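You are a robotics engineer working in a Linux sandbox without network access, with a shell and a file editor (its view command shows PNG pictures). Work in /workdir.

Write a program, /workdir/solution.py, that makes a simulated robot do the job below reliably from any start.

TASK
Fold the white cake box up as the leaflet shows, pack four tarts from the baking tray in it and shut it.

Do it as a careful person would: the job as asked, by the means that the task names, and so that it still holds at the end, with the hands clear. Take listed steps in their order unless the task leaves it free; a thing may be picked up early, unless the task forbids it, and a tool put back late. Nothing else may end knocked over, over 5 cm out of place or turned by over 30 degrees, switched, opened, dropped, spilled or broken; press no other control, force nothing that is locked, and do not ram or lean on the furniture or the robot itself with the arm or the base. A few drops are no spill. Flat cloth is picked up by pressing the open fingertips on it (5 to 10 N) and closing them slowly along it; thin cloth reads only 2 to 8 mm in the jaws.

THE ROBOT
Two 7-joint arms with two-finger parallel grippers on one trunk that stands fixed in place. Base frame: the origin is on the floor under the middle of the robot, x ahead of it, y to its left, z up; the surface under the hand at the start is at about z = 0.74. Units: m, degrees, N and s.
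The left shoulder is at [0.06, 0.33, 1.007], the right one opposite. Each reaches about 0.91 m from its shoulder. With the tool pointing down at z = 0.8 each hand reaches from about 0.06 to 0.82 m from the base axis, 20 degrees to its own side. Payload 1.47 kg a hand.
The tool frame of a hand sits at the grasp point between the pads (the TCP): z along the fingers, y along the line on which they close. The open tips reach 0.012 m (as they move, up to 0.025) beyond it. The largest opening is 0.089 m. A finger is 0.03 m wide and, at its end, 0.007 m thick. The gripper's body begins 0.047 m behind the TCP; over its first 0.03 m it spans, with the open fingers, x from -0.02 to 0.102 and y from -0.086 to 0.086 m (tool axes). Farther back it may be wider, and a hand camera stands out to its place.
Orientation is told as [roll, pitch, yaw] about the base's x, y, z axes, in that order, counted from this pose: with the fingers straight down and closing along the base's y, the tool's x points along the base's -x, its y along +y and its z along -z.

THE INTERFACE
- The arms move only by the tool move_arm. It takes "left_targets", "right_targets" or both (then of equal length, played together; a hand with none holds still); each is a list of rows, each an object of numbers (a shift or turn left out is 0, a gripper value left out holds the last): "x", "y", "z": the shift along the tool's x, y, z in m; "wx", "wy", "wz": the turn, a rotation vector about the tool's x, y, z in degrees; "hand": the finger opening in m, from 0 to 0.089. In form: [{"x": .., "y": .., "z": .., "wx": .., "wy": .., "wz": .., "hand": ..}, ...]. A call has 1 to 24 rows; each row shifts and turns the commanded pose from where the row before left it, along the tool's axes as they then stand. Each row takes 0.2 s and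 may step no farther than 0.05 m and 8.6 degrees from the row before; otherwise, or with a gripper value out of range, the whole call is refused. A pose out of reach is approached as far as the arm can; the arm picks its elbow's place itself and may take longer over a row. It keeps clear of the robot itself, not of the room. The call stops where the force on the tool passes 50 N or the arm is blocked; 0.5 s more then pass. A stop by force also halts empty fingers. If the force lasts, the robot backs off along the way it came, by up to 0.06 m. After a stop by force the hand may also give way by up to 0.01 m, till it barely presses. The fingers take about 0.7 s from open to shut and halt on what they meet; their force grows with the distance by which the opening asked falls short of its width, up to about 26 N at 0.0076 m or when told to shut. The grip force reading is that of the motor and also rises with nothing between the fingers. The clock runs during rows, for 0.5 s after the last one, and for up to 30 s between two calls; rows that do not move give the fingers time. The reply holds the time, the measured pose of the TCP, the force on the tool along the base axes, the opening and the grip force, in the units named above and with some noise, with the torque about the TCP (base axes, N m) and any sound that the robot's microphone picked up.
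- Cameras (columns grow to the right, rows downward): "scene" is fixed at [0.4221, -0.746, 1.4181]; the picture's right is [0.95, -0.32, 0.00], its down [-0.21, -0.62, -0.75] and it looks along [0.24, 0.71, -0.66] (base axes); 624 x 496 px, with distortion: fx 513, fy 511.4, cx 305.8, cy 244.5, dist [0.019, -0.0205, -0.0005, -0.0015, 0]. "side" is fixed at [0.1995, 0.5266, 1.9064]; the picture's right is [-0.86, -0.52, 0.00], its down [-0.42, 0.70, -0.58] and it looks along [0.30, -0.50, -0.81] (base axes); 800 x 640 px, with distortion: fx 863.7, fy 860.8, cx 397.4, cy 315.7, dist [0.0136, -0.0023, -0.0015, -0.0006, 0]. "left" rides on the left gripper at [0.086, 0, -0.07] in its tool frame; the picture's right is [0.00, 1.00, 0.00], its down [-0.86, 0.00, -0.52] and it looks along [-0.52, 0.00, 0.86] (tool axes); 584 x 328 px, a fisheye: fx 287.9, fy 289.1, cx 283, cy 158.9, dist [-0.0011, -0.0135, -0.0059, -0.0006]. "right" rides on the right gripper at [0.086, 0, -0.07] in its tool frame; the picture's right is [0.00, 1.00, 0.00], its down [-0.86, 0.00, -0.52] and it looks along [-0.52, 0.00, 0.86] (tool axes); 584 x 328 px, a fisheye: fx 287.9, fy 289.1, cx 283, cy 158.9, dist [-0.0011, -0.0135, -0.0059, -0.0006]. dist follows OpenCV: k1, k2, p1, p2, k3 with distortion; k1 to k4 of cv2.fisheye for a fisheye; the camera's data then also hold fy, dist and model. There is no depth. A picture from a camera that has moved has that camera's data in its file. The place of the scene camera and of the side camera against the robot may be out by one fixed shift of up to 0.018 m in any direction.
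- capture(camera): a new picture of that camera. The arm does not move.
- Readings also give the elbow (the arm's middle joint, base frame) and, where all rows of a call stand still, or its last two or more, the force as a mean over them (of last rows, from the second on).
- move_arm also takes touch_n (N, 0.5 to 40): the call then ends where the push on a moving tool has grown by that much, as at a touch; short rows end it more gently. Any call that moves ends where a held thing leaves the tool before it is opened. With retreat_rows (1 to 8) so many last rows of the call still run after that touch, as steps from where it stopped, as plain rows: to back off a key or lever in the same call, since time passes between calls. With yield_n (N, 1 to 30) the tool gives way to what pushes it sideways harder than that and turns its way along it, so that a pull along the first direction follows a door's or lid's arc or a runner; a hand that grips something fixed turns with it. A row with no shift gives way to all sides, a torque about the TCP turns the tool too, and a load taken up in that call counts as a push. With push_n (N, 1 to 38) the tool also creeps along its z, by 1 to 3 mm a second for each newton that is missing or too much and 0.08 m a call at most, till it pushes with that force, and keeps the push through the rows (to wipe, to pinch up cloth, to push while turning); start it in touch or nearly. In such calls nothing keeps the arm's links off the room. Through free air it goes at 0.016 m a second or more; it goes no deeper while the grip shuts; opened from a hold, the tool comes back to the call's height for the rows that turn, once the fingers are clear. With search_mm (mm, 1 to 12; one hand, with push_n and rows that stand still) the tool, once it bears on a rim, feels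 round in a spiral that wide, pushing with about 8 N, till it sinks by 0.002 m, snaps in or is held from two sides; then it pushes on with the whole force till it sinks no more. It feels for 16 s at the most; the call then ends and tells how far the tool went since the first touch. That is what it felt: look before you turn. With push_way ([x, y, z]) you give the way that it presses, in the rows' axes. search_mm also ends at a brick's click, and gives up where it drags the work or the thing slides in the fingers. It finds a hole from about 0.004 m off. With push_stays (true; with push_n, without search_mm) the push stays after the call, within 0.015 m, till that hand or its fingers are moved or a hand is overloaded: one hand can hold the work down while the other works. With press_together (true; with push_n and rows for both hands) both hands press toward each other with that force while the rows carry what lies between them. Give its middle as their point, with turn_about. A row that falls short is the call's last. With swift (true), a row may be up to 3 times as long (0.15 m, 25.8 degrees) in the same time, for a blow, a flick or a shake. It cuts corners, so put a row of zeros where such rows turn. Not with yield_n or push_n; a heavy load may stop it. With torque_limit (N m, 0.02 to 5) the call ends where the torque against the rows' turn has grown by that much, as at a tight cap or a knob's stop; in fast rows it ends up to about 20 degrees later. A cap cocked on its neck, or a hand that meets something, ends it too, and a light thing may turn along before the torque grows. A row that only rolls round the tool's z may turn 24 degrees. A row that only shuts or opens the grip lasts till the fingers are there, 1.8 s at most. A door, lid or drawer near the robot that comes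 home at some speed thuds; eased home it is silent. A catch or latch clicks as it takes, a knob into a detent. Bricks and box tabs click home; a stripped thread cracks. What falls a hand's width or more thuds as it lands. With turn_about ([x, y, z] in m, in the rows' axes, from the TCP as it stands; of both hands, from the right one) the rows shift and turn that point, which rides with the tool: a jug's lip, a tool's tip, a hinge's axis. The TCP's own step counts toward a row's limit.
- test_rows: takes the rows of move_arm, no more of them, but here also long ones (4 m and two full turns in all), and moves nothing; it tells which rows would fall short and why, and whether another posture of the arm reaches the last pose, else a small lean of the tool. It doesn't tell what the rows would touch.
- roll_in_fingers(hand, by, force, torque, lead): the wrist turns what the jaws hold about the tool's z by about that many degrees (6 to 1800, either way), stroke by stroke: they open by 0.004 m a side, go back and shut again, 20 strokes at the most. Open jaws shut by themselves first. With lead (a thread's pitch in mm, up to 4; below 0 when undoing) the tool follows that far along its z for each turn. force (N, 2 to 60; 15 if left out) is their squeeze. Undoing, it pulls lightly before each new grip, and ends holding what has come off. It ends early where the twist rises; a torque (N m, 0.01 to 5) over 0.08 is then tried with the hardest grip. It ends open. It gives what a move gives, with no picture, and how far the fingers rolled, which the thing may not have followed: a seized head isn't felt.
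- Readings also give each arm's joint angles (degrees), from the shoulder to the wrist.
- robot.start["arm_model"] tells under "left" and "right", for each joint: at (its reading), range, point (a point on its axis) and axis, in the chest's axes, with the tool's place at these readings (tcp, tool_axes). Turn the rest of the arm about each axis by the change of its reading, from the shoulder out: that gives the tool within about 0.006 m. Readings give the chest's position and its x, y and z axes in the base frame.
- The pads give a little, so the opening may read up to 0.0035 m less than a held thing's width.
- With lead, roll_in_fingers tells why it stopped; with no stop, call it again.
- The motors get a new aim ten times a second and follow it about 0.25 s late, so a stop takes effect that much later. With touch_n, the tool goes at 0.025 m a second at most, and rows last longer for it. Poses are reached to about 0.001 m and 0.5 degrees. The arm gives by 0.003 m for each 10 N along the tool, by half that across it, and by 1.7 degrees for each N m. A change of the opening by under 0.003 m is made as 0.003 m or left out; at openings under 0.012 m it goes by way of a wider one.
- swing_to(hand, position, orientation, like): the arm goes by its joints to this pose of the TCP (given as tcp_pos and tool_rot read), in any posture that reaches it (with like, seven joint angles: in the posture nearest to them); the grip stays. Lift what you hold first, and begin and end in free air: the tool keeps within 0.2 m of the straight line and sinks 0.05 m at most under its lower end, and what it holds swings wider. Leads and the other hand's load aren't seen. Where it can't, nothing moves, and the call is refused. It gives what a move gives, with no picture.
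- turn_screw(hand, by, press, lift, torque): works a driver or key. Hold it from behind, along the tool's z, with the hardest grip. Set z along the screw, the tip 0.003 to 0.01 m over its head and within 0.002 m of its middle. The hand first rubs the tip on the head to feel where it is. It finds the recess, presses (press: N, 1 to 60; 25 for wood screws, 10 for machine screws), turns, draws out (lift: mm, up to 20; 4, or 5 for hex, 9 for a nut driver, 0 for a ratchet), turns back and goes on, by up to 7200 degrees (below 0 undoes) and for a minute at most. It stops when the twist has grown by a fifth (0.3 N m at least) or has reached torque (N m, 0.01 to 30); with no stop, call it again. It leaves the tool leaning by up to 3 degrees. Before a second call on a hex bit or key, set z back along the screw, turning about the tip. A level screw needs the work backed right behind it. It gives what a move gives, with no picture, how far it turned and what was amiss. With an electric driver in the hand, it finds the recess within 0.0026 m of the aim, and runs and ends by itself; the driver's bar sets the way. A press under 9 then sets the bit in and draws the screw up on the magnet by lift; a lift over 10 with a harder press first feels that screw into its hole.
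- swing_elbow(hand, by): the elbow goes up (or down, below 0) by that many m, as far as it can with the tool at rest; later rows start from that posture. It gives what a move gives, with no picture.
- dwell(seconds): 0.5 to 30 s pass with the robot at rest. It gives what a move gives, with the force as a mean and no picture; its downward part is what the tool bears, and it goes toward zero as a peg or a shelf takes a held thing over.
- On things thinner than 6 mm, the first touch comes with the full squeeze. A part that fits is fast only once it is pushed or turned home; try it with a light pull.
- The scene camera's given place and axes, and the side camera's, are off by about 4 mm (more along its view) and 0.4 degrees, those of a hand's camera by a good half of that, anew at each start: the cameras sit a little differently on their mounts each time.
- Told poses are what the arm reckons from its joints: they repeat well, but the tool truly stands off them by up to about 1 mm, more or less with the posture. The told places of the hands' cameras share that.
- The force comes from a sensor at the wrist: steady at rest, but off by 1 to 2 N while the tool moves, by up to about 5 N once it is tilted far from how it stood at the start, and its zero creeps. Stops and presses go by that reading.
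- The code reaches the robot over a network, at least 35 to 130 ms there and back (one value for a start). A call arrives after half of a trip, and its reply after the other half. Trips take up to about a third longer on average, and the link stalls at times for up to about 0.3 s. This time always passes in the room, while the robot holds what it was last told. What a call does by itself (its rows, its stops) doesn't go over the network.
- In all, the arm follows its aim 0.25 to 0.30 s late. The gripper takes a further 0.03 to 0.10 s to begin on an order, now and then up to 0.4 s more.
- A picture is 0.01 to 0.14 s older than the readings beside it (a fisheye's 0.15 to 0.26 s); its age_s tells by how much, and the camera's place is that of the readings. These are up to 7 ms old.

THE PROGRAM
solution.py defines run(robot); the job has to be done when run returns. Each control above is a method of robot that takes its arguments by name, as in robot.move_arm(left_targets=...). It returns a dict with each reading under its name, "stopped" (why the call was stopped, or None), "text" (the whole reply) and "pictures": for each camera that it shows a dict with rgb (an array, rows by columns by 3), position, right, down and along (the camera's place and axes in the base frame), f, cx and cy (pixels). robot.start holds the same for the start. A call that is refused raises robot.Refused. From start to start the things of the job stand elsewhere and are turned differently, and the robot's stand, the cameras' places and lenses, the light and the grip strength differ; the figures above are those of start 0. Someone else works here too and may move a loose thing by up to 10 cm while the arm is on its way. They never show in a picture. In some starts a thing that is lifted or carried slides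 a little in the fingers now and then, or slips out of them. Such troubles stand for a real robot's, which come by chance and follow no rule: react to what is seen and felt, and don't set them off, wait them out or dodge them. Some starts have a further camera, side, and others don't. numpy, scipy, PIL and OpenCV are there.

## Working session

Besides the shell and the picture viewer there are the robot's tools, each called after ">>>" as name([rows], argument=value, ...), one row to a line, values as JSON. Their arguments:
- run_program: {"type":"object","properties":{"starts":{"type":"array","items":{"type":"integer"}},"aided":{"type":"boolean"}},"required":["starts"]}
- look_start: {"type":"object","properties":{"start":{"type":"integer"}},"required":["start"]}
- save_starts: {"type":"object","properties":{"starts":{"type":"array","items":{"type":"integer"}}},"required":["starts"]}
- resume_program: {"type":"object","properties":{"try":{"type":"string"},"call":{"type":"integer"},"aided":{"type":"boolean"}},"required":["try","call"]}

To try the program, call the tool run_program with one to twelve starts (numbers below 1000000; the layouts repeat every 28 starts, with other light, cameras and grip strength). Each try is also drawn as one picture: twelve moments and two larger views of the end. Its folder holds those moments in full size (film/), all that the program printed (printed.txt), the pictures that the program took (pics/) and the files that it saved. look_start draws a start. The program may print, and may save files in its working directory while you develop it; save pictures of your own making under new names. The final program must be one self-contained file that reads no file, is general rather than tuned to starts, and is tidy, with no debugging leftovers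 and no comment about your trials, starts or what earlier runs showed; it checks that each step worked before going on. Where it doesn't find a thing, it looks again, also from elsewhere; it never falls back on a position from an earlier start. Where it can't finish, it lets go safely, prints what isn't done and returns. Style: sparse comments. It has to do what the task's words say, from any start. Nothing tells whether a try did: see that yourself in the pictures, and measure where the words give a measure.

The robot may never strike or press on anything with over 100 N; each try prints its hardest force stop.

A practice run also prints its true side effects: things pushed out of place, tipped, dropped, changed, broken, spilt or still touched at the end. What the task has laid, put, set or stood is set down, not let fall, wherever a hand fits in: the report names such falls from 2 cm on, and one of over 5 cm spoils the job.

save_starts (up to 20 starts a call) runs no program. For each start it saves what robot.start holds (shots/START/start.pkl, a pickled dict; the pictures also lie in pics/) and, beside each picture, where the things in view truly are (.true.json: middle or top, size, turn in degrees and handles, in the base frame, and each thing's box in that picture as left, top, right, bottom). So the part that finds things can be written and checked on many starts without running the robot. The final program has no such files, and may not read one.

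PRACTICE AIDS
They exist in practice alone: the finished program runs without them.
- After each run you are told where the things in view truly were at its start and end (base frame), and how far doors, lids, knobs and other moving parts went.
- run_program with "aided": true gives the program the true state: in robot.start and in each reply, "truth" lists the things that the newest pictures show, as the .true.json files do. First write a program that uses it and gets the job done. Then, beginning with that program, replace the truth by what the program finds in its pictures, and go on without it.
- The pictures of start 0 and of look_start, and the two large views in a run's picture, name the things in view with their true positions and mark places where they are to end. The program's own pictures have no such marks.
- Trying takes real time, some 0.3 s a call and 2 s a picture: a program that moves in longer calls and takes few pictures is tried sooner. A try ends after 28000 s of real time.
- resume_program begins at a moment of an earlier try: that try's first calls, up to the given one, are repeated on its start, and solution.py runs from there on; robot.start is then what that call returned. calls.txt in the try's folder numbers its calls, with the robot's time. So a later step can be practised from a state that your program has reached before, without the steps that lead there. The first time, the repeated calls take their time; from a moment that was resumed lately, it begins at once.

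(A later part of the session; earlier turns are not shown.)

>>> run_program(starts=[54,55,49,1045,1073,30,40,33], aided=true)

```text
start 54: the program ran to its end; ended at 711 s after 439 calls; force stops 0; side effects: none; picture: runs/053_start54/film.png
truly, at the start (base frame, m): white cake box middle [0.613, -0.1, 0.738], turned -173.0 degrees; tart middle [0.596, 0.184, 0.754], turned -4.0 degrees; white cake box inside top [0.614, -0.102, 0.74], turned -173.0 degrees; tart middle [0.586, 0.273, 0.754], turned -84.0 degrees; tart middle [0.685, 0.194, 0.754], turned 36.0 degrees; tart middle [0.675, 0.283, 0.754], turned -44.0 degrees; white cake box right front ear middle [0.498, -0.002, 0.738], turned to -0.0 degrees (shut 90.0, open 0.0); white cake box right side middle [0.511, -0.112, 0.738], turned to 0.0 degrees (shut 90.0, open 0.0); white cake box right back ear middle [0.523, -0.218, 0.738], turned to 0.0 degrees (shut 90.0, open 0.0); white cake box front wall middle [0.601, 0.008, 0.738], turned to -0.0 degrees (shut 90.0, open 0.0); white cake box wall top middle [0.598, 0.032, 0.738], turned to -0.0 degrees (shut 90.0, open 0.0); white cake box inner wall middle [0.595, 0.057, 0.738], turned to 0.0 degrees (shut 90.0, open 0.0); white cake box back wall middle [0.626, -0.207, 0.738], turned to -0.0 degrees (shut 90.0, open 0.0); baking tray middle [0.635, 0.234, 0.741], turned -84.0 degrees; white cake box right lid wing middle [0.545, -0.323, 0.738], turned to 0.0 degrees (shut 90.0, open 0.0); white cake box left front ear middle [0.703, 0.022, 0.738], turned to -0.0 degrees (shut 90.0, open 0.0)
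truly, at the end (base frame, m): white cake box middle [0.456, -0.102, 0.738], turned 180.0 degrees; tart middle [0.423, -0.138, 0.753], turned -7.0 degrees; white cake box inside top [0.456, -0.104, 0.74], turned 180.0 degrees; tart middle [0.488, -0.137, 0.753], turned 36.0 degrees; tart middle [0.423, -0.07, 0.753], turned -84.0 degrees; tart middle [0.489, -0.07, 0.753], turned -41.0 degrees; white cake box wall top middle [0.456, -0.019, 0.782], turned to 87.1 degrees (shut 90.0, open 0.0); white cake box lid middle [0.456, -0.11, 0.781], turned to 93.0 degrees (shut 90.0, open 0.0); white cake box lid flap middle [0.456, -0.027, 0.764], turned to 86.4 degrees (shut 90.0, open 0.0); white cake box front wall middle [0.456, -0.016, 0.76], turned to 89.3 degrees (shut 90.0, open 0.0); white cake box back wall middle [0.456, -0.19, 0.76], turned to 87.1 degrees (shut 90.0, open 0.0); white cake box inner wall middle [0.456, -0.023, 0.761], turned to 91.9 degrees (shut 90.0, open 0.0); white cake box right front ear middle [0.401, -0.019, 0.76], turned to 89.5 degrees (shut 90.0, open 0.0); white cake box left front ear middle [0.511, -0.019, 0.76], turned to 89.5 degrees (shut 90.0, open 0.0); white cake box right back ear middle [0.398, -0.186, 0.76], turned to 89.3 degrees (shut 90.0, open 0.0); white cake box left back ear middle [0.513, -0.186, 0.76], turned to 89.3 degrees (shut 90.0, open 0.0)
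truly, parts that move: white cake box right front ear turns from 90 (shut) to 0 (open) degrees: -0 at the start, -4 to 145.8 on the way, 89.5 at the end; white cake box right side turns from 90 (shut) to 0 (open) degrees: 0 at the start, 0 to 136.4 on the way, 89.1 at the end; white cake box right back ear turns from 90 (shut) to 0 (open) degrees: 0 at the start, -3.9 to 172 on the way, 89.3 at the end; white cake box front wall turns from 90 (shut) to 0 (open) degrees: -0 at the start, -0 to 90.6 on the way, 89.3 at the end; white cake box wall top turns from 90 (shut) to 0 (open) degrees: -0 at the start, -0.1 to 94.6 on the way, 87.1 at the end; white cake box inner wall turns from 90 (shut) to 0 (open) degrees: 0 at the start, 0 to 109 on the way, 91.9 at the end; white cake box back wall turns from 90 (shut) to 0 (open) degrees: -0 at the start, -1.9 to 90.6 on the way, 87.1 at the end; white cake box right lid wing turns from 90 (shut) to 0 (open) degrees: 0 at the start, 0 to 172 on the way, 91.6 at the end

start 55: the program ran to its end; ended at 604 s after 352 calls; force stops 1, the hardest at 50 N; side effects: none; picture: runs/053_start55/film.png
truly, at the start (base frame, m): white cake box middle [0.674, -0.151, 0.737], turned 143.0 degrees; tart middle [0.734, 0.278, 0.752], turned -171.0 degrees; white cake box inside top [0.673, -0.152, 0.739], turned 143.0 degrees; tart middle [0.648, 0.249, 0.752], turned -131.0 degrees; tart middle [0.763, 0.193, 0.752], turned 109.0 degrees; tart middle [0.678, 0.163, 0.752], turned 149.0 degrees; white cake box right back ear middle [0.527, -0.175, 0.737], turned to 0.0 degrees (shut 90.0, open 0.0); white cake box right side middle [0.592, -0.089, 0.737], turned to 0.0 degrees (shut 90.0, open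 0.0); white cake box right lid wing middle [0.47, -0.265, 0.737], turned to 0.0 degrees (shut 90.0, open 0.0); white cake box back wall middle [0.609, -0.237, 0.737], turned to -0.0 degrees (shut 90.0, open 0.0); white cake box right front ear middle [0.658, -0.001, 0.737], turned to -0.0 degrees (shut 90.0, open 0.0); white cake box lid middle [0.546, -0.319, 0.737], turned to 0.0 degrees (shut 90.0, open 0.0)
truly, at the end (base frame, m): white cake box middle [0.513, -0.175, 0.737], turned -179.0 degrees; tart middle [0.734, 0.278, 0.752], turned -171.0 degrees; white cake box inside top [0.513, -0.176, 0.739], turned -179.0 degrees; tart middle [0.648, 0.249, 0.752], turned -131.0 degrees; tart middle [0.763, 0.193, 0.752], turned 109.0 degrees; tart middle [0.678, 0.163, 0.752], turned 149.0 degrees; white cake box right back ear middle [0.459, -0.26, 0.758], turned to 88.0 degrees (shut 90.0, open 0.0); white cake box right side middle [0.432, -0.177, 0.759], turned to 91.8 degrees (shut 90.0, open 0.0); white cake box wall top middle [0.511, -0.091, 0.781], turned to 82.7 degrees (shut 90.0, open 0.0); white cake box left back ear middle [0.573, -0.258, 0.759], turned to 86.3 degrees (shut 90.0, open 0.0); white cake box left side middle [0.595, -0.173, 0.759], turned to 88.6 degrees (shut 90.0, open 0.0); white cake box inner wall middle [0.511, -0.095, 0.76], turned to 96.3 degrees (shut 90.0, open 0.0); white cake box right front ear middle [0.457, -0.093, 0.758], turned to 89.6 degrees (shut 90.0, open 0.0); white cake box back wall middle [0.516, -0.283, 0.737], turned to -0.0 degrees (shut 90.0, open 0.0); white cake box front wall middle [0.511, -0.088, 0.759], turned to 89.4 degrees (shut 90.0, open 0.0); white cake box left front ear middle [0.566,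 -0.09, 0.759], turned to 89.5 degrees (shut 90.0, open 0.0)
truly, parts that move: white cake box right back ear turns from 90 (shut) to 0 (open) degrees: 0 at the start, -4.7 to 170.2 on the way, 88 at the end; white cake box right side turns from 90 (shut) to 0 (open) degrees: 0 at the start, 0 to 136.9 on the way, 91.8 at the end; white cake box right lid wing turns from 90 (shut) to 0 (open) degrees: 0 at the start, 0 to 0 on the way, 0 at the end; white cake box back wall turns from 90 (shut) to 0 (open) degrees: -0 at the start, -2.9 to 0.8 on the way, -0 at the end; white cake box right front ear turns from 90 (shut) to 0 (open) degrees: -0 at the start, -4.7 to 145 on the way, 89.6 at the end; white cake box lid turns from 90 (shut) to 0 (open) degrees: 0 at the start, -0.1 to 0 on the way, -0 at the end; white cake box lid flap turns from 90 (shut) to 0 (open) degrees: 0 at the start, 0 to 0 on the way, 0 at the end; white cake box left lid wing turns from 90 (shut) to 0 (open) degrees: 0 at the start, 0 to 0 on the way, 0 at the end

start 49: the program ran to its end; ended at 761 s after 498 calls; force stops 0; side effects: none; picture: runs/053_start49/film.png
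truly, at the start (base frame, m): white cake box middle [0.653, -0.21, 0.737], turned 52.0 degrees; tart middle [0.705, 0.224, 0.752], turned 169.0 degrees; white cake box inside top [0.651, -0.209, 0.738], turned 52.0 degrees; tart middle [0.687, 0.136, 0.752], turned -151.0 degrees; tart middle [0.599, 0.153, 0.752], turned -71.0 degrees; tart middle [0.616, 0.242, 0.752], turned -111.0 degrees; white cake box left lid wing middle [0.426, -0.152, 0.737], turned to 0.0 degrees (shut 90.0, open 0.0); baking tray middle [0.652, 0.189, 0.739], turned 169.0 degrees; white cake box left back ear middle [0.505, -0.225, 0.737], turned to 0.0 degrees (shut 90.0, open 0.0); white cake box lid middle [0.486, -0.08, 0.737], turned to 0.0 degrees (shut 90.0, open 0.0); white cake box back wall middle [0.568, -0.143, 0.737], turned to -0.0 degrees (shut 90.0, open 0.0); white cake box lid flap middle [0.409, -0.019, 0.737], turned to 0.0 degrees (shut 90.0, open 0.0); white cake box right lid wing middle [0.542, -0.004, 0.737], turned to 0.0 degrees (shut 90.0, open 0.0); white cake box left side middle [0.589, -0.291, 0.737], turned to 0.0 degrees (shut 90.0, open 0.0); yellow napkin middle [0.662, 0.437, 0.751], its own corners [[0.544, 0.478, 0.739], [0.584, 0.392, 0.736], [0.722, 0.343, 0.738], [0.691, 0.496, 0.74]], 33% lying open; white cake box right back ear middle [0.632, -0.063, 0.737], turned to 0.0 degrees (shut 90.0, open 0.0)
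truly, at the end (base frame, m): white cake box middle [0.51, -0.177, 0.737], turned -179.0 degrees; tart middle [0.705, 0.224, 0.752], turned 169.0 degrees; white cake box inside top [0.51, -0.179, 0.738], turned -179.0 degrees; tart middle [0.687, 0.136, 0.752], turned -151.0 degrees; tart middle [0.599, 0.153, 0.752], turned -71.0 degrees; tart middle [0.616, 0.242, 0.752], turned -111.0 degrees; white cake box right back ear middle [0.454, -0.261, 0.757], turned to 88.4 degrees (shut 90.0, open 0.0); white cake box right side middle [0.429, -0.178, 0.758], turned to 91.8 degrees (shut 90.0, open 0.0); white cake box wall top middle [0.509, -0.093, 0.78], turned to 82.8 degrees (shut 90.0, open 0.0); white cake box left back ear middle [0.568, -0.261, 0.759], turned to 86.3 degrees (shut 90.0, open 0.0); white cake box left side middle [0.592, -0.176, 0.758], turned to 88.6 degrees (shut 90.0, open 0.0); white cake box inner wall middle [0.509, -0.097, 0.759], turned to 96.2 degrees (shut 90.0, open 0.0); white cake box right front ear middle [0.455, -0.094, 0.757], turned to 89.6 degrees (shut 90.0, open 0.0); white cake box back wall middle [0.511, -0.285, 0.737], turned to -0.0 degrees (shut 90.0, open 0.0); white cake box front wall middle [0.509, -0.09, 0.758], turned to 89.4 degrees (shut 90.0, open 0.0); white cake box left front ear middle [0.564, -0.093, 0.759], turned to 89.5 degrees (shut 90.0, open 0.0)
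truly, parts that move: white cake box left lid wing turns from 90 (shut) to 0 (open) degrees: 0 at the start, -0.1 to 0 on the way, 0 at the end; white cake box left back ear turns from 90 (shut) to 0 (open) degrees: 0 at the start, -0.3 to 168.7 on the way, 86.3 at the end; white cake box lid turns from 90 (shut) to 0 (open) degrees: 0 at the start, 0 to 0 on the way, -0 at the end; white cake box back wall turns from 90 (shut) to 0 (open) degrees: -0 at the start, -3.1 to 0.3 on the way, -0 at the end; white cake box lid flap turns from 90 (shut) to 0 (open) degrees: 0 at the start, 0 to 0 on the way, 0 at the end; white cake box right lid wing turns from 90 (shut) to 0 (open) degrees: 0 at the start, 0 to 0.1 on the way, 0.1 at the end; white cake box left side turns from 90 (shut) to 0 (open) degrees: 0 at the start, 0 to 134.3 on the way, 88.6 at the end; white cake box right back ear turns from 90 (shut) to 0 (open) degrees: 0 at the start, -4.6 to 171 on the way, 88.4 at the end

start 1045: the program ran to its end; ended at 543 s after 333 calls; force stops 0; side effects: none; picture: runs/053_start1045/film.png
truly, at the start (base frame, m): white cake box middle [0.669, -0.264, 0.731], turned 159.0 degrees; tart middle [0.623, 0.061, 0.747], turned -179.0 degrees; white cake box inside top [0.668, -0.265, 0.733], turned 159.0 degrees; tart middle [0.553, 0.118, 0.747], turned -99.0 degrees; tart middle [0.61, 0.188, 0.747], turned -139.0 degrees; tart middle [0.68, 0.131, 0.747], turned 141.0 degrees; baking tray middle [0.617, 0.124, 0.734], turned 141.0 degrees; white cake box right side middle [0.572, -0.227, 0.731], turned to 0.0 degrees (shut 90.0, open 0.0); white cake box right back ear middle [0.535, -0.328, 0.731], turned to 0.0 degrees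 (shut 90.0, open 0.0); white cake box right front ear middle [0.612, -0.124, 0.731], turned to -0.0 degrees (shut 90.0, open 0.0); yellow napkin middle [0.625, 0.386, 0.746], its own corners [[0.506, 0.422, 0.734], [0.549, 0.338, 0.731], [0.689, 0.294, 0.733], [0.652, 0.446, 0.734]], 33% lying open; white cake box right lid wing middle [0.506, -0.431, 0.731], turned to 0.0 degrees (shut 90.0, open 0.0); white cake box back wall middle [0.631, -0.365, 0.731], turned to -0.0 degrees (shut 90.0, open 0.0); white cake box front wall middle [0.707, -0.162, 0.731], turned to -0.0 degrees (shut 90.0, open 0.0); white cake box wall top middle [0.716, -0.139, 0.731], turned to -0.0 degrees (shut 90.0, open 0.0); white cake box inner wall middle [0.725, -0.116, 0.731], turned to 0.0 degrees (shut 90.0, open 0.0)
truly, at the end (base frame, m): white cake box middle [0.516, -0.192, 0.731], turned 180.0 degrees; tart middle [0.623, 0.061, 0.747], turned -179.0 degrees; white cake box inside top [0.516, -0.193, 0.733], turned 180.0 degrees; tart middle [0.553, 0.118, 0.747], turned -99.0 degrees; tart middle [0.61, 0.188, 0.747], turned -139.0 degrees; tart middle [0.68, 0.131, 0.747], turned 141.0 degrees; white cake box wall top middle [0.516, -0.108, 0.775], turned to 82.7 degrees (shut 90.0, open 0.0); white cake box right side middle [0.435, -0.191, 0.753], turned to 91.8 degrees (shut 90.0, open 0.0); white cake box right back ear middle [0.459, -0.276, 0.752], turned to 88.1 degrees (shut 90.0, open 0.0); white cake box left back ear middle [0.573, -0.276, 0.753], turned to 87.2 degrees (shut 90.0, open 0.0); white cake box inner wall middle [0.516, -0.112, 0.754], turned to 96.3 degrees (shut 90.0, open 0.0); white cake box front wall middle [0.516, -0.105, 0.753], turned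 to 89.4 degrees (shut 90.0, open 0.0); white cake box left side middle [0.598, -0.192, 0.753], turned to 88.6 degrees (shut 90.0, open 0.0); white cake box back wall middle [0.516, -0.3, 0.731], turned to -0.0 degrees (shut 90.0, open 0.0); white cake box left front ear middle [0.571, -0.108, 0.754], turned to 89.5 degrees (shut 90.0, open 0.0); baking tray middle [0.617, 0.124, 0.734], turned 141.0 degrees
truly, parts that move: white cake box right side turns from 90 (shut) to 0 (open) degrees: 0 at the start, 0 to 136.7 on the way, 91.8 at the end; white cake box right back ear turns from 90 (shut) to 0 (open) degrees: 0 at the start, -4.4 to 171.3 on the way, 88.1 at the end; white cake box right front ear turns from 90 (shut) to 0 (open) degrees: -0 at the start, -4.4 to 144.2 on the way, 89.6 at the end; white cake box right lid wing turns from 90 (shut) to 0 (open) degrees: 0 at the start, 0 to 0 on the way, 0 at the end; white cake box back wall turns from 90 (shut) to 0 (open) degrees: -0 at the start, -2.8 to 0.1 on the way, -0 at the end; white cake box front wall turns from 90 (shut) to 0 (open) degrees: -0 at the start, -0 to 90.6 on the way, 89.4 at the end; white cake box wall top turns from 90 (shut) to 0 (open) degrees: -0 at the start, -0.1 to 98.9 on the way, 82.7 at the end; white cake box inner wall turns from 90 (shut) to 0 (open) degrees: 0 at the start, 0 to 109.3 on the way, 96.3 at the end

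start 1073: the program ran to its end; ended at 574 s after 336 calls; force stops 0; side effects: none; picture: runs/053_start1073/film.png
truly, at the start (base frame, m): white cake box middle [0.66, -0.164, 0.751], turned 159.0 degrees; tart middle [0.614, 0.161, 0.767], turned -179.0 degrees; white cake box inside top [0.659, -0.166, 0.753], turned 159.0 degrees; tart middle [0.545, 0.218, 0.767], turned -99.0 degrees; tart middle [0.602, 0.287, 0.767], turned -139.0 degrees; tart middle [0.671, 0.23, 0.767], turned 141.0 degrees; white cake box right back ear middle [0.526, -0.228, 0.751], turned to 0.0 degrees (shut 90.0, open 0.0); white cake box right side middle [0.564, -0.128, 0.751], turned to 0.0 degrees (shut 90.0, open 0.0); white cake box right lid wing middle [0.497, -0.331, 0.751], turned to 0.0 degrees (shut 90.0, open 0.0); white cake box back wall middle [0.622, -0.265, 0.751], turned to -0.0 degrees (shut 90.0, open 0.0); white cake box lid middle [0.585, -0.362, 0.751], turned to 0.0 degrees (shut 90.0, open 0.0); white cake box right front ear middle [0.603, -0.024, 0.751], turned to -0.0 degrees (shut 90.0, open 0.0); white cake box lid flap middle [0.551, -0.454, 0.751], turned to 0.0 degrees (shut 90.0, open 0.0); white cake box front wall middle [0.698, -0.063, 0.751], turned to -0.0 degrees (shut 90.0, open 0.0); white cake box left back ear middle [0.718, -0.301, 0.751], turned to 0.0 degrees (shut 90.0, open 0.0); white cake box left lid wing middle [0.672, -0.397, 0.751], turned to 0.0 degrees (shut 90.0, open 0.0)
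truly, at the end (base frame, m): white cake box middle [0.515, -0.181, 0.752], turned 178.0 degrees; tart middle [0.614, 0.161, 0.767], turned -179.0 degrees; white cake box inside top [0.515, -0.183, 0.753], turned 178.0 degrees; tart middle [0.545, 0.218, 0.767], turned -99.0 degrees; tart middle [0.602, 0.287, 0.767], turned -139.0 degrees; tart middle [0.671, 0.23, 0.767], turned 141.0 degrees; white cake box right back ear middle [0.455, -0.263, 0.774], turned to 88.0 degrees (shut 90.0, open 0.0); white cake box right side middle [0.433, -0.178, 0.773], turned to 88.5 degrees (shut 90.0, open 0.0); white cake box wall top middle [0.517, -0.097, 0.795], turned to 79.4 degrees (shut 90.0, open 0.0); white cake box left back ear middle [0.57, -0.267, 0.774], turned to 87.1 degrees (shut 90.0, open 0.0); white cake box inner wall middle [0.517, -0.101, 0.775], turned to 99.5 degrees (shut 90.0, open 0.0); white cake box left side middle [0.597, -0.183, 0.773], turned to 88.5 degrees (shut 90.0, open 0.0); white cake box right front ear middle [0.462, -0.096, 0.774], turned to 89.5 degrees (shut 90.0, open 0.0); white cake box front wall middle [0.517, -0.094, 0.773], turned to 89.4 degrees (shut 90.0, open 0.0); white cake box back wall middle [0.512, -0.289, 0.752], turned to -0.0 degrees (shut 90.0, open 0.0); white cake box left front ear middle [0.572, -0.099, 0.774], turned to 89.5 degrees (shut 90.0, open 0.0)
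truly, parts that move: white cake box right back ear turns from 90 (shut) to 0 (open) degrees: 0 at the start, -6.1 to 170 on the way, 88 at the end; white cake box right side turns from 90 (shut) to 0 (open) degrees: 0 at the start, 0 to 137.6 on the way, 88.5 at the end; white cake box right lid wing turns from 90 (shut) to 0 (open) degrees: 0 at the start, 0 to 0 on the way, 0 at the end; white cake box back wall turns from 90 (shut) to 0 (open) degrees: -0 at the start, -2.3 to 0.3 on the way, -0 at the end; white cake box lid turns from 90 (shut) to 0 (open) degrees: 0 at the start, 0 to 0 on the way, -0 at the end; white cake box right front ear turns from 90 (shut) to 0 (open) degrees: -0 at the start, -6.2 to 144.4 on the way, 89.5 at the end; white cake box lid flap turns from 90 (shut) to 0 (open) degrees: 0 at the start, 0 to 0 on the way, 0 at the end; white cake box front wall turns from 90 (shut) to 0 (open) degrees: -0 at the start, -0 to 90.6 on the way, 89.4 at the end

start 30: the program ran to its end; ended at 695 s after 430 calls; force stops 0; side effects: none; picture: runs/053_start30/film.png
truly, at the start (base frame, m): white cake box middle [0.611, -0.182, 0.739], turned -172.0 degrees; tart middle [0.582, 0.136, 0.754], turned 152.0 degrees; white cake box inside top [0.612, -0.184, 0.74], turned -172.0 degrees; tart middle [0.632, 0.252, 0.754], turned -168.0 degrees; tart middle [0.665, 0.169, 0.754], turned 112.0 degrees; tart middle [0.548, 0.219, 0.754], turned -128.0 degrees; baking tray middle [0.607, 0.194, 0.741], turned 112.0 degrees; white cake box right front ear middle [0.493, -0.088, 0.739], turned to -0.0 degrees (shut 90.0, open 0.0); white cake box right side middle [0.509, -0.198, 0.739], turned to 0.0 degrees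 (shut 90.0, open 0.0); white cake box front wall middle [0.596, -0.075, 0.739], turned to -0.0 degrees (shut 90.0, open 0.0); white cake box wall top middle [0.592, -0.051, 0.739], turned to -0.0 degrees (shut 90.0, open 0.0); white cake box inner wall middle [0.588, -0.027, 0.739], turned to 0.0 degrees (shut 90.0, open 0.0); yellow napkin middle [0.622, 0.457, 0.753], its own corners [[0.505, 0.5, 0.742], [0.543, 0.414, 0.738], [0.68, 0.362, 0.74], [0.652, 0.516, 0.742]], 33% lying open; white cake box right back ear middle [0.525, -0.304, 0.739], turned to 0.0 degrees (shut 90.0, open 0.0); white cake box back wall middle [0.627, -0.29, 0.739], turned to -0.0 degrees (shut 90.0, open 0.0); white cake box left front ear middle [0.697, -0.058, 0.739], turned to -0.0 degrees (shut 90.0, open 0.0)
truly, at the end (base frame, m): white cake box middle [0.459, -0.105, 0.739], turned 180.0 degrees; tart middle [0.426, -0.141, 0.753], turned 150.0 degrees; white cake box inside top [0.459, -0.107, 0.74], turned 180.0 degrees; tart middle [0.491, -0.142, 0.753], turned -130.0 degrees; tart middle [0.425, -0.075, 0.753], turned 111.0 degrees; tart middle [0.492, -0.076, 0.753], turned -169.0 degrees; white cake box wall top middle [0.46, -0.021, 0.782], turned to 89.2 degrees (shut 90.0, open 0.0); white cake box lid middle [0.459, -0.112, 0.781], turned to 93.4 degrees (shut 90.0, open 0.0); white cake box lid flap middle [0.46, -0.03, 0.763], turned to 86.1 degrees (shut 90.0, open 0.0); white cake box front wall middle [0.46, -0.018, 0.76], turned to 89.3 degrees (shut 90.0, open 0.0); white cake box back wall middle [0.459, -0.193, 0.76], turned to 87.1 degrees (shut 90.0, open 0.0); white cake box inner wall middle [0.46, -0.025, 0.761], turned to 89.9 degrees (shut 90.0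, open 0.0); white cake box right front ear middle [0.405, -0.021, 0.761], turned to 89.5 degrees (shut 90.0, open 0.0); white cake box left front ear middle [0.514, -0.022, 0.761], turned to 89.5 degrees (shut 90.0, open 0.0); white cake box right back ear middle [0.401, -0.188, 0.761], turned to 89.3 degrees (shut 90.0, open 0.0); white cake box left back ear middle [0.516, -0.189, 0.761], turned to 89.3 degrees (shut 90.0, open 0.0)
truly, parts that move: white cake box right front ear turns from 90 (shut) to 0 (open) degrees: -0 at the start, -6.2 to 145.5 on the way, 89.5 at the end; white cake box right side turns from 90 (shut) to 0 (open) degrees: 0 at the start, 0 to 137.5 on the way, 89.1 at the end; white cake box front wall turns from 90 (shut) to 0 (open) degrees: -0 at the start, -0 to 90.6 on the way, 89.3 at the end; white cake box wall top turns from 90 (shut) to 0 (open) degrees: -0 at the start, -0 to 98.7 on the way, 89.2 at the end; white cake box inner wall turns from 90 (shut) to 0 (open) degrees: 0 at the start, 0 to 105 on the way, 89.9 at the end; white cake box right back ear turns from 90 (shut) to 0 (open) degrees: 0 at the start, -6.2 to 169.5 on the way, 89.3 at the end; white cake box back wall turns from 90 (shut) to 0 (open) degrees: -0 at the start, -2.5 to 90.6 on the way, 87.1 at the end; white cake box left front ear turns from 90 (shut) to 0 (open) degrees: -0 at the start, -0.1 to 145.1 on the way, 89.5 at the end

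start 40: the program ran to its end; ended at 587 s after 335 calls; force stops 0; side effects: none; picture: runs/053_start40/film.png
truly, at the start (base frame, m): white cake box middle [0.661, -0.148, 0.736], turned 175.0 degrees; tart middle [0.721, 0.157, 0.752], turned 75.0 degrees; white cake box inside top [0.661, -0.15, 0.738], turned 175.0 degrees; tart middle [0.639, 0.254, 0.752], turned 35.0 degrees; tart middle [0.728, 0.247, 0.752], turned 115.0 degrees; tart middle [0.632, 0.164, 0.752], turned -5.0 degrees; white cake box right side middle [0.558, -0.139, 0.736], turned to 0.0 degrees (shut 90.0, open 0.0); white cake box right front ear middle [0.568, -0.029, 0.736], turned to -0.0 degrees (shut 90.0, open 0.0); white cake box right back ear middle [0.549, -0.246, 0.736], turned to 0.0 degrees (shut 90.0, open 0.0); white cake box front wall middle [0.67, -0.04, 0.736], turned to -0.0 degrees (shut 90.0, open 0.0); white cake box back wall middle [0.652, -0.256, 0.736], turned to -0.0 degrees (shut 90.0, open 0.0); white cake box wall top middle [0.672, -0.015, 0.736], turned to -0.0 degrees (shut 90.0, open 0.0); white cake box right lid wing middle [0.549, -0.353, 0.736], turned to 0.0 degrees (shut 90.0, open 0.0); white cake box inner wall middle [0.674, 0.009, 0.736], turned to 0.0 degrees (shut 90.0, open 0.0); white cake box lid middle [0.643, -0.358, 0.736], turned to 0.0 degrees (shut 90.0, open 0.0); white cake box left side middle [0.764, -0.157, 0.736], turned to 0.0 degrees (shut 90.0, open 0.0)
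truly, at the end (base frame, m): white cake box middle [0.522, -0.174, 0.736], turned -179.0 degrees; tart middle [0.721, 0.157, 0.752], turned 75.0 degrees; white cake box inside top [0.522, -0.176, 0.738], turned -179.0 degrees; tart middle [0.639, 0.254, 0.752], turned 35.0 degrees; tart middle [0.728, 0.247, 0.752], turned 115.0 degrees; tart middle [0.632, 0.164, 0.752], turned -5.0 degrees; white cake box right back ear middle [0.466, -0.259, 0.758], turned to 88.8 degrees (shut 90.0, open 0.0); white cake box right side middle [0.44, -0.176, 0.758], turned to 89.9 degrees (shut 90.0, open 0.0); white cake box wall top middle [0.521, -0.091, 0.78], turned to 76.9 degrees (shut 90.0, open 0.0); white cake box left back ear middle [0.581, -0.258, 0.758], turned to 86.7 degrees (shut 90.0, open 0.0); white cake box inner wall middle [0.521, -0.095, 0.76], turned to 101.9 degrees (shut 90.0, open 0.0); white cake box right front ear middle [0.466, -0.092, 0.758], turned to 89.6 degrees (shut 90.0, open 0.0); white cake box left side middle [0.604, -0.173, 0.758], turned to 88.4 degrees (shut 90.0, open 0.0); white cake box back wall middle [0.523, -0.283, 0.736], turned to -0.0 degrees (shut 90.0, open 0.0); white cake box front wall middle [0.521, -0.088, 0.758], turned to 89.5 degrees (shut 90.0, open 0.0); white cake box left front ear middle [0.576, -0.09, 0.759], turned to 89.5 degrees (shut 90.0, open 0.0)
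truly, parts that move: white cake box right side turns from 90 (shut) to 0 (open) degrees: 0 at the start, 0 to 137.3 on the way, 89.9 at the end; white cake box right front ear turns from 90 (shut) to 0 (open) degrees: -0 at the start, -5.3 to 145.6 on the way, 89.6 at the end; white cake box right back ear turns from 90 (shut) to 0 (open) degrees: 0 at the start, -5.2 to 171.7 on the way, 88.8 at the end; white cake box front wall turns from 90 (shut) to 0 (open) degrees: -0 at the start, -0 to 90.6 on the way, 89.5 at the end; white cake box back wall turns from 90 (shut) to 0 (open) degrees: -0 at the start, -2.7 to 0.5 on the way, -0 at the end; white cake box wall top turns from 90 (shut) to 0 (open) degrees: -0 at the start, -0 to 87.9 on the way, 76.9 at the end; white cake box right lid wing turns from 90 (shut) to 0 (open) degrees: 0 at the start, 0 to 0 on the way, 0 at the end; white cake box inner wall turns from 90 (shut) to 0 (open) degrees: 0 at the start, 0 to 109.1 on the way, 101.9 at the end

start 33: the program ran to its end; ended at 565 s after 338 calls; force stops 0; side effects: none; picture: runs/053_start33/film.png
truly, at the start (base frame, m): white cake box middle [0.655, -0.297, 0.739], turned -173.0 degrees; tart middle [0.76, 0.067, 0.755], turned 63.0 degrees; white cake box inside top [0.655, -0.299, 0.741], turned -173.0 degrees; tart middle [0.685, 0.019, 0.755], turned 23.0 degrees; tart middle [0.712, 0.143, 0.755], turned -17.0 degrees; tart middle [0.636, 0.094, 0.755], turned -57.0 degrees; white cake box right front ear middle [0.539, -0.201, 0.739], turned to -0.0 degrees (shut 90.0, open 0.0); white cake box right side middle [0.552, -0.31, 0.739], turned to 0.0 degrees (shut 90.0, open 0.0); white cake box wall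 top middle [0.638, -0.165, 0.739], turned to -0.0 degrees (shut 90.0, open 0.0); white cake box inner wall middle [0.635, -0.141, 0.739], turned to 0.0 degrees (shut 90.0, open 0.0); white cake box front wall middle [0.641, -0.19, 0.739], turned to -0.0 degrees (shut 90.0, open 0.0); baking tray middle [0.698, 0.081, 0.742], turned -57.0 degrees; yellow napkin middle [0.715, 0.337, 0.754], its own corners [[0.603, 0.39, 0.742], [0.632, 0.301, 0.739], [0.764, 0.236, 0.741], [0.751, 0.392, 0.742]], 33% lying open; white cake box right back ear middle [0.566, -0.417, 0.739], turned to 0.0 degrees (shut 90.0, open 0.0); white cake box left front ear middle [0.743, -0.175, 0.739], turned to -0.0 degrees (shut 90.0, open 0.0)
truly, at the end (base frame, m): white cake box middle [0.518, -0.2, 0.74], turned -179.0 degrees; tart middle [0.76, 0.067, 0.755], turned 63.0 degrees; white cake box inside top [0.518, -0.201, 0.741], turned -179.0 degrees; tart middle [0.685, 0.019, 0.755], turned 23.0 degrees; tart middle [0.712, 0.143, 0.755], turned -17.0 degrees; tart middle [0.636, 0.094, 0.755], turned -57.0 degrees; white cake box wall top middle [0.516, -0.116, 0.783], turned to 84.9 degrees (shut 90.0, open 0.0); white cake box right side middle [0.437, -0.202, 0.761], turned to 91.8 degrees (shut 90.0, open 0.0); white cake box right back ear middle [0.464, -0.285, 0.76], turned to 87.2 degrees (shut 90.0, open 0.0); white cake box inner wall middle [0.516, -0.12, 0.762], turned to 94.1 degrees (shut 90.0, open 0.0); white cake box right front ear middle [0.463, -0.118, 0.76], turned to 89.6 degrees (shut 90.0, open 0.0); white cake box front wall middle [0.516, -0.113, 0.761], turned to 89.3 degrees (shut 90.0, open 0.0); white cake box left back ear middle [0.578, -0.283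, 0.761], turned to 87.6 degrees (shut 90.0, open 0.0); white cake box left side middle [0.6, -0.198, 0.761], turned to 88.8 degrees (shut 90.0, open 0.0); white cake box left front ear middle [0.571, -0.115, 0.762], turned to 89.5 degrees (shut 90.0, open 0.0); white cake box back wall middle [0.521, -0.308, 0.739], turned to -0.0 degrees (shut 90.0, open 0.0)
truly, parts that move: white cake box right front ear turns from 90 (shut) to 0 (open) degrees: -0 at the start, -5.1 to 144.8 on the way, 89.6 at the end; white cake box right side turns from 90 (shut) to 0 (open) degrees: 0 at the start, 0 to 137.1 on the way, 91.8 at the end; white cake box wall top turns from 90 (shut) to 0 (open) degrees: -0 at the start, -0.1 to 98.3 on the way, 84.9 at the end; white cake box inner wall turns from 90 (shut) to 0 (open) degrees: 0 at the start, 0 to 108.2 on the way, 94.1 at the end; white cake box front wall turns from 90 (shut) to 0 (open) degrees: -0 at the start, -0 to 90.6 on the way, 89.3 at the end; white cake box right back ear turns from 90 (shut) to 0 (open) degrees: 0 at the start, -5.1 to 169.8 on the way, 87.2 at the end; white cake box left front ear turns from 90 (shut) to 0 (open) degrees: -0 at the start, -0.5 to 145.7 on the way, 89.5 at the end; white cake box back wall turns from 90 (shut) to 0 (open) degrees: -0 at the start, -2.7 to 0.2 on the way, -0 at the end
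```

```bash
cd /workdir && ./L '' 'Trouble|DONE|Error|reach|bear|opened' | sed 's/out of reach, approached as far as the arm can//' | cut -c1-140
```

```text
#### 053_start1045 04:33:28 calls 332
   ! 192 right hand : row 13 (row 13: the arm would meet the other arm; short by 0.008 m and 2.0 degrees)
   ! 193 right hand : row 1 (row 1: the arm would meet the other arm; short by 0.015 m and 3.0 degrees)
Trouble with "roll the front wall over and lock it": a place is out of reach.
   ! 235 right hand : row 11 (row 11: the arm would meet the other arm; short by 0.003 m and 1.0 degrees)
   ! 236 right hand : row 1 (row 1: the arm would meet the other arm; short by 0.015 m and 4.0 degrees)
Trouble with "roll the front wall over and lock it": a place is out of reach.
   ! 278 right hand : row 11 (row 11: the arm would meet the other arm; short by 0.003 m and 1.0 degrees)
   ! 279 right hand : row 1 (row 1: the arm would meet the other arm; short by 0.015 m and 4.0 degrees)
Trouble with "roll the front wall over and lock it": a place is out of reach.
   ! 321 right hand : row 12 (row 12: the arm would meet the other arm; short by 0.025 m and 6.0 degrees)
   ! 322 right hand : row 1 (row 1: the arm would meet the other arm; short by 0.015 m and 4.0 degrees)
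Trouble with "roll the front wall over and lock it": a place is out of reach.
NOT DONE roll the front wall over and lock it
#### 053_start1073 04:33:28 calls 336
   ! 195 right hand : row 13 (row 13: the arm would meet the other arm; short by 0.015 m and 4.0 degrees)
   ! 196 right hand : row 1 (row 1: the arm would meet the other arm; short by 0.018 m and 5.0 degrees)
Trouble with "roll the front wall over and lock it": a place is out of reach.
   ! 238 right hand : row 11 (row 11: the arm would meet the other arm; short by 0.008 m and 2.0 degrees)
   ! 239 right hand : row 1 (row 1: the arm would meet the other arm; short by 0.015 m and 4.0 degrees)
Trouble with "roll the front wall over and lock it": a place is out of reach.
   ! 282 right hand : row 11 (row 11: the arm would meet the other arm; short by 0.008 m and 2.0 degrees)
   ! 283 right hand : row 1 (row 1: the arm would meet the other arm; short by 0.015 m and 4.0 degrees)
Trouble with "roll the front wall over and lock it": a place is out of reach.
   ! 325 right hand : row 11 (row 11: the arm would meet the other arm; short by 0.008 m and 2.0 degrees)
   ! 326 right hand : row 1 (row 1: the arm would meet the other arm; short by 0.015 m and 4.0 degrees)
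Trouble with "roll the front wall over and lock it": a place is out of reach.
NOT DONE roll the front wall over and lock it
#### 053_start30 04:33:28 calls 430
205 bear R(61,-83,52)F(-1,0,16) box(0,1,-1) 
206 opened box(0,1,-1) iw=97 wt=82 
DONE 695s
#### 053_start33 04:33:28 calls 335
195 bear R(62,-84,52)F(-1,-2,17) box(-0,0,-0) 
196 opened box(-0,0,-0) iw=98 wt=81 
Trouble with "roll the front wall over and lock it": a place is out of reach.
   ! 238 right hand : row 12 (row 12: the arm would meet the other arm; short by 0.022 m and 6.0 degrees)
   ! 239 right hand : row 1 (row 1: the arm would meet the other arm; short by 0.018 m and 5.0 degrees)
Trouble with "roll the front wall over and lock it": a place is out of reach.
   ! 281 right hand : row 12 (row 12: the arm would meet the other arm; short by 0.022 m and 6.0 degrees)
   ! 282 right hand : row 1 (row 1: the arm would meet the other arm; short by 0.019 m and 5.0 degrees)
Trouble with "roll the front wall over and lock it": a place is out of reach.
   ! 324 right hand : row 12 (row 12: the arm would meet the other arm; short by 0.022 m and 6.0 degrees)
   ! 325 right hand : row 1 (row 1: the arm would meet the other arm; short by 0.019 m and 5.0 degrees)
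Trouble with "roll the front wall over and lock it": a place is out of reach.
NOT DONE roll the front wall over and lock it
#### 053_start40 04:33:28 calls 335
   ! 192 right hand : row 14 (row 14: the arm would meet the other arm; short by 0.009 m and 2.0 degrees)
   ! 193 right hand : row 1 (row 1: the arm would meet the other arm; short by 0.009 m and 2.0 degrees)
Trouble with "roll the front wall over and lock it": a place is out of reach.
   ! 236 right hand : row 11 (row 11: the arm would meet the other arm; short by 0.005 m and 1.0 degrees)
   ! 237 right hand : row 1 (row 1: the arm would meet the other arm; short by 0.015 m and 4.0 degrees)
Trouble with "roll the front wall over and lock it": a place is out of reach.
   ! 280 right hand : row 11 (row 11: the arm would meet the other arm; short by 0.005 m and 1.0 degrees)
   ! 281 right hand : row 1 (row 1: the arm would meet the other arm; short by 0.015 m and 4.0 degrees)
Trouble with "roll the front wall over and lock it": a place is out of reach.
   ! 324 right hand : row 11 (row 11: the arm would meet the other arm; short by 0.005 m and 1.0 degrees)
   ! 325 right hand : row 1 (row 1: the arm would meet the other arm; short by 0.016 m and 4.0 degrees)
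Trouble with "roll the front wall over and lock it": a place is out of reach.
NOT DONE roll the front wall over and lock it
#### 053_start49 04:33:28 calls 498
   ! 37 left hand : row 9 (row 9: the arm is stretched; short by 0.005 m and 0.0 degrees)
   ! 38 left hand : row 1 (row 1: the arm is stretched; short by 0.005 m and 0.0 degrees)
   ! 45 left hand : row 3 (row 3: joint 4 at its end (1 is at the shoulder); short by 0.003 m and 0.0 degrees)
   ! 57 left hand : row 2 (row 2: joint 4 at its end (1 is at the shoulder); short by 0.005 m and 0.0 degrees)
   ! 69 left hand : row 1 (row 1: joint 4 at its end (1 is at the shoulder); short by 0.002 m and 0.0 degrees)
   ! 81 left hand : row 1 (row 1: joint 4 at its end (1 is at the shoulder); short by 0.003 m and 0.0 degrees)
   ! 93 left hand : row 1 (row 1: joint 4 at its end (1 is at the shoulder); short by 0.005 m and 0.0 degrees)
   ! 105 left hand : row 1 (row 1: joint 4 at its end (1 is at the shoulder); short by 0.005 m and 0.0 degrees)
   ! 117 left hand : row 1 (row 1: joint 4 at its end (1 is at the shoulder); short by 0.005 m and 0.0 degrees)
   ! 128 left hand : row 1 (row 1: joint 4 at its end (1 is at the shoulder); short by 0.0 m and 0.0 degrees)
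   ! 129 left hand : row 1 (row 1: joint 4 at its end (1 is at the shoulder); short by 0.006 m and 0.0 degrees)
   ! 139 left hand : row 1 (row 1: joint 4 at its end (1 is at the shoulder); short by 0.0 m and 0.0 degrees)
   ! 140 left hand : row 1 (row 1: joint 4 at its end (1 is at the shoulder); short by 0.006 m and 0.0 degrees)
   ! 151 left hand : row 1 (row 1: joint 4 at its end (1 is at the shoulder); short by 0.0 m and 0.0 degrees)
   ! 152 left hand : row 1 (row 1: joint 4 at its end (1 is at the shoulder); short by 0.006 m and 0.0 degrees)
Trouble with "lay the blank ready": the blank does not slide.
   ! 159 left hand : row 2 (row 2: the arm is stretched; short by 0.021 m and 0.0 degrees)
   ! 358 right hand : row 12 (row 12: the arm would meet the other arm; short by 0.017 m and 4.0 degrees)
   ! 359 right hand : row 1 (row 1: the arm would meet the other arm; short by 0.017 m and 5.0 degrees)
Trouble with "roll the front wall over and lock it": a place is out of reach.
   ! 401 right hand : row 11 (row 11: the arm would meet the other arm; short by 0.005 m and 1.0 degrees)
   ! 402 right hand : row 1 (row 1: the arm would meet the other arm; short by 0.015 m and 4.0 degrees)
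Trouble with "roll the front wall over and lock it": a place is out of reach.
   ! 444 right hand : row 11 (row 11: the arm would meet the other arm; short by 0.005 m and 1.0 degrees)
   ! 445 right hand : row 1 (row 1: the arm would meet the other arm; short by 0.016 m and 4.0 degrees)
Trouble with "roll the front wall over and lock it": a place is out of reach.
   ! 487 right hand : row 11 (row 11: the arm would meet the other arm; short by 0.003 m and 1.0 degrees)
   ! 488 right hand : row 1 (row 1: the arm would meet the other arm; short by 0.014 m and 4.0 degrees)
Trouble with "roll the front wall over and lock it": a place is out of reach.
NOT DONE roll the front wall over and lock it
#### 053_start54 04:33:28 calls 439
196 bear R(60,-83,53)F(-3,-1,16) box(2,0,1) 
197 opened box(2,0,1) iw=97 wt=82 
DONE 711s
#### 053_start55 04:33:28 calls 351
Trouble with "lay the blank ready": a hand met something in its way.
   ! 211 right hand : row 12 (row 12: the arm would meet the other arm; short by 0.025 m and 6.0 degrees)
   ! 212 right hand : row 1 (row 1: the arm would meet the other arm; short by 0.014 m and 4.0 degrees)
Trouble with "roll the front wall over and lock it": a place is out of reach.
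   ! 254 right hand : row 11 (row 11: the arm would meet the other arm; short by 0.005 m and 1.0 degrees)
   ! 255 right hand : row 1 (row 1: the arm would meet the other arm; short by 0.014 m and 4.0 degrees)
Trouble with "roll the front wall over and lock it": a place is out of reach.
   ! 297 right hand : row 11 (row 11: the arm would meet the other arm; short by 0.003 m and 1.0 degrees)
   ! 298 right hand : row 1 (row 1: the arm would meet the other arm; short by 0.014 m and 4.0 degrees)
Trouble with "roll the front wall over and lock it": a place is out of reach.
   ! 340 right hand : row 11 (row 11: the arm would meet the other arm; short by 0.003 m and 1.0 degrees)
   ! 341 right hand : row 1 (row 1: the arm would meet the other arm; short by 0.015 m and 4.0 degrees)
Trouble with "roll the front wall over and lock it": a place is out of reach.
NOT DONE roll the front wall over and lock it
```

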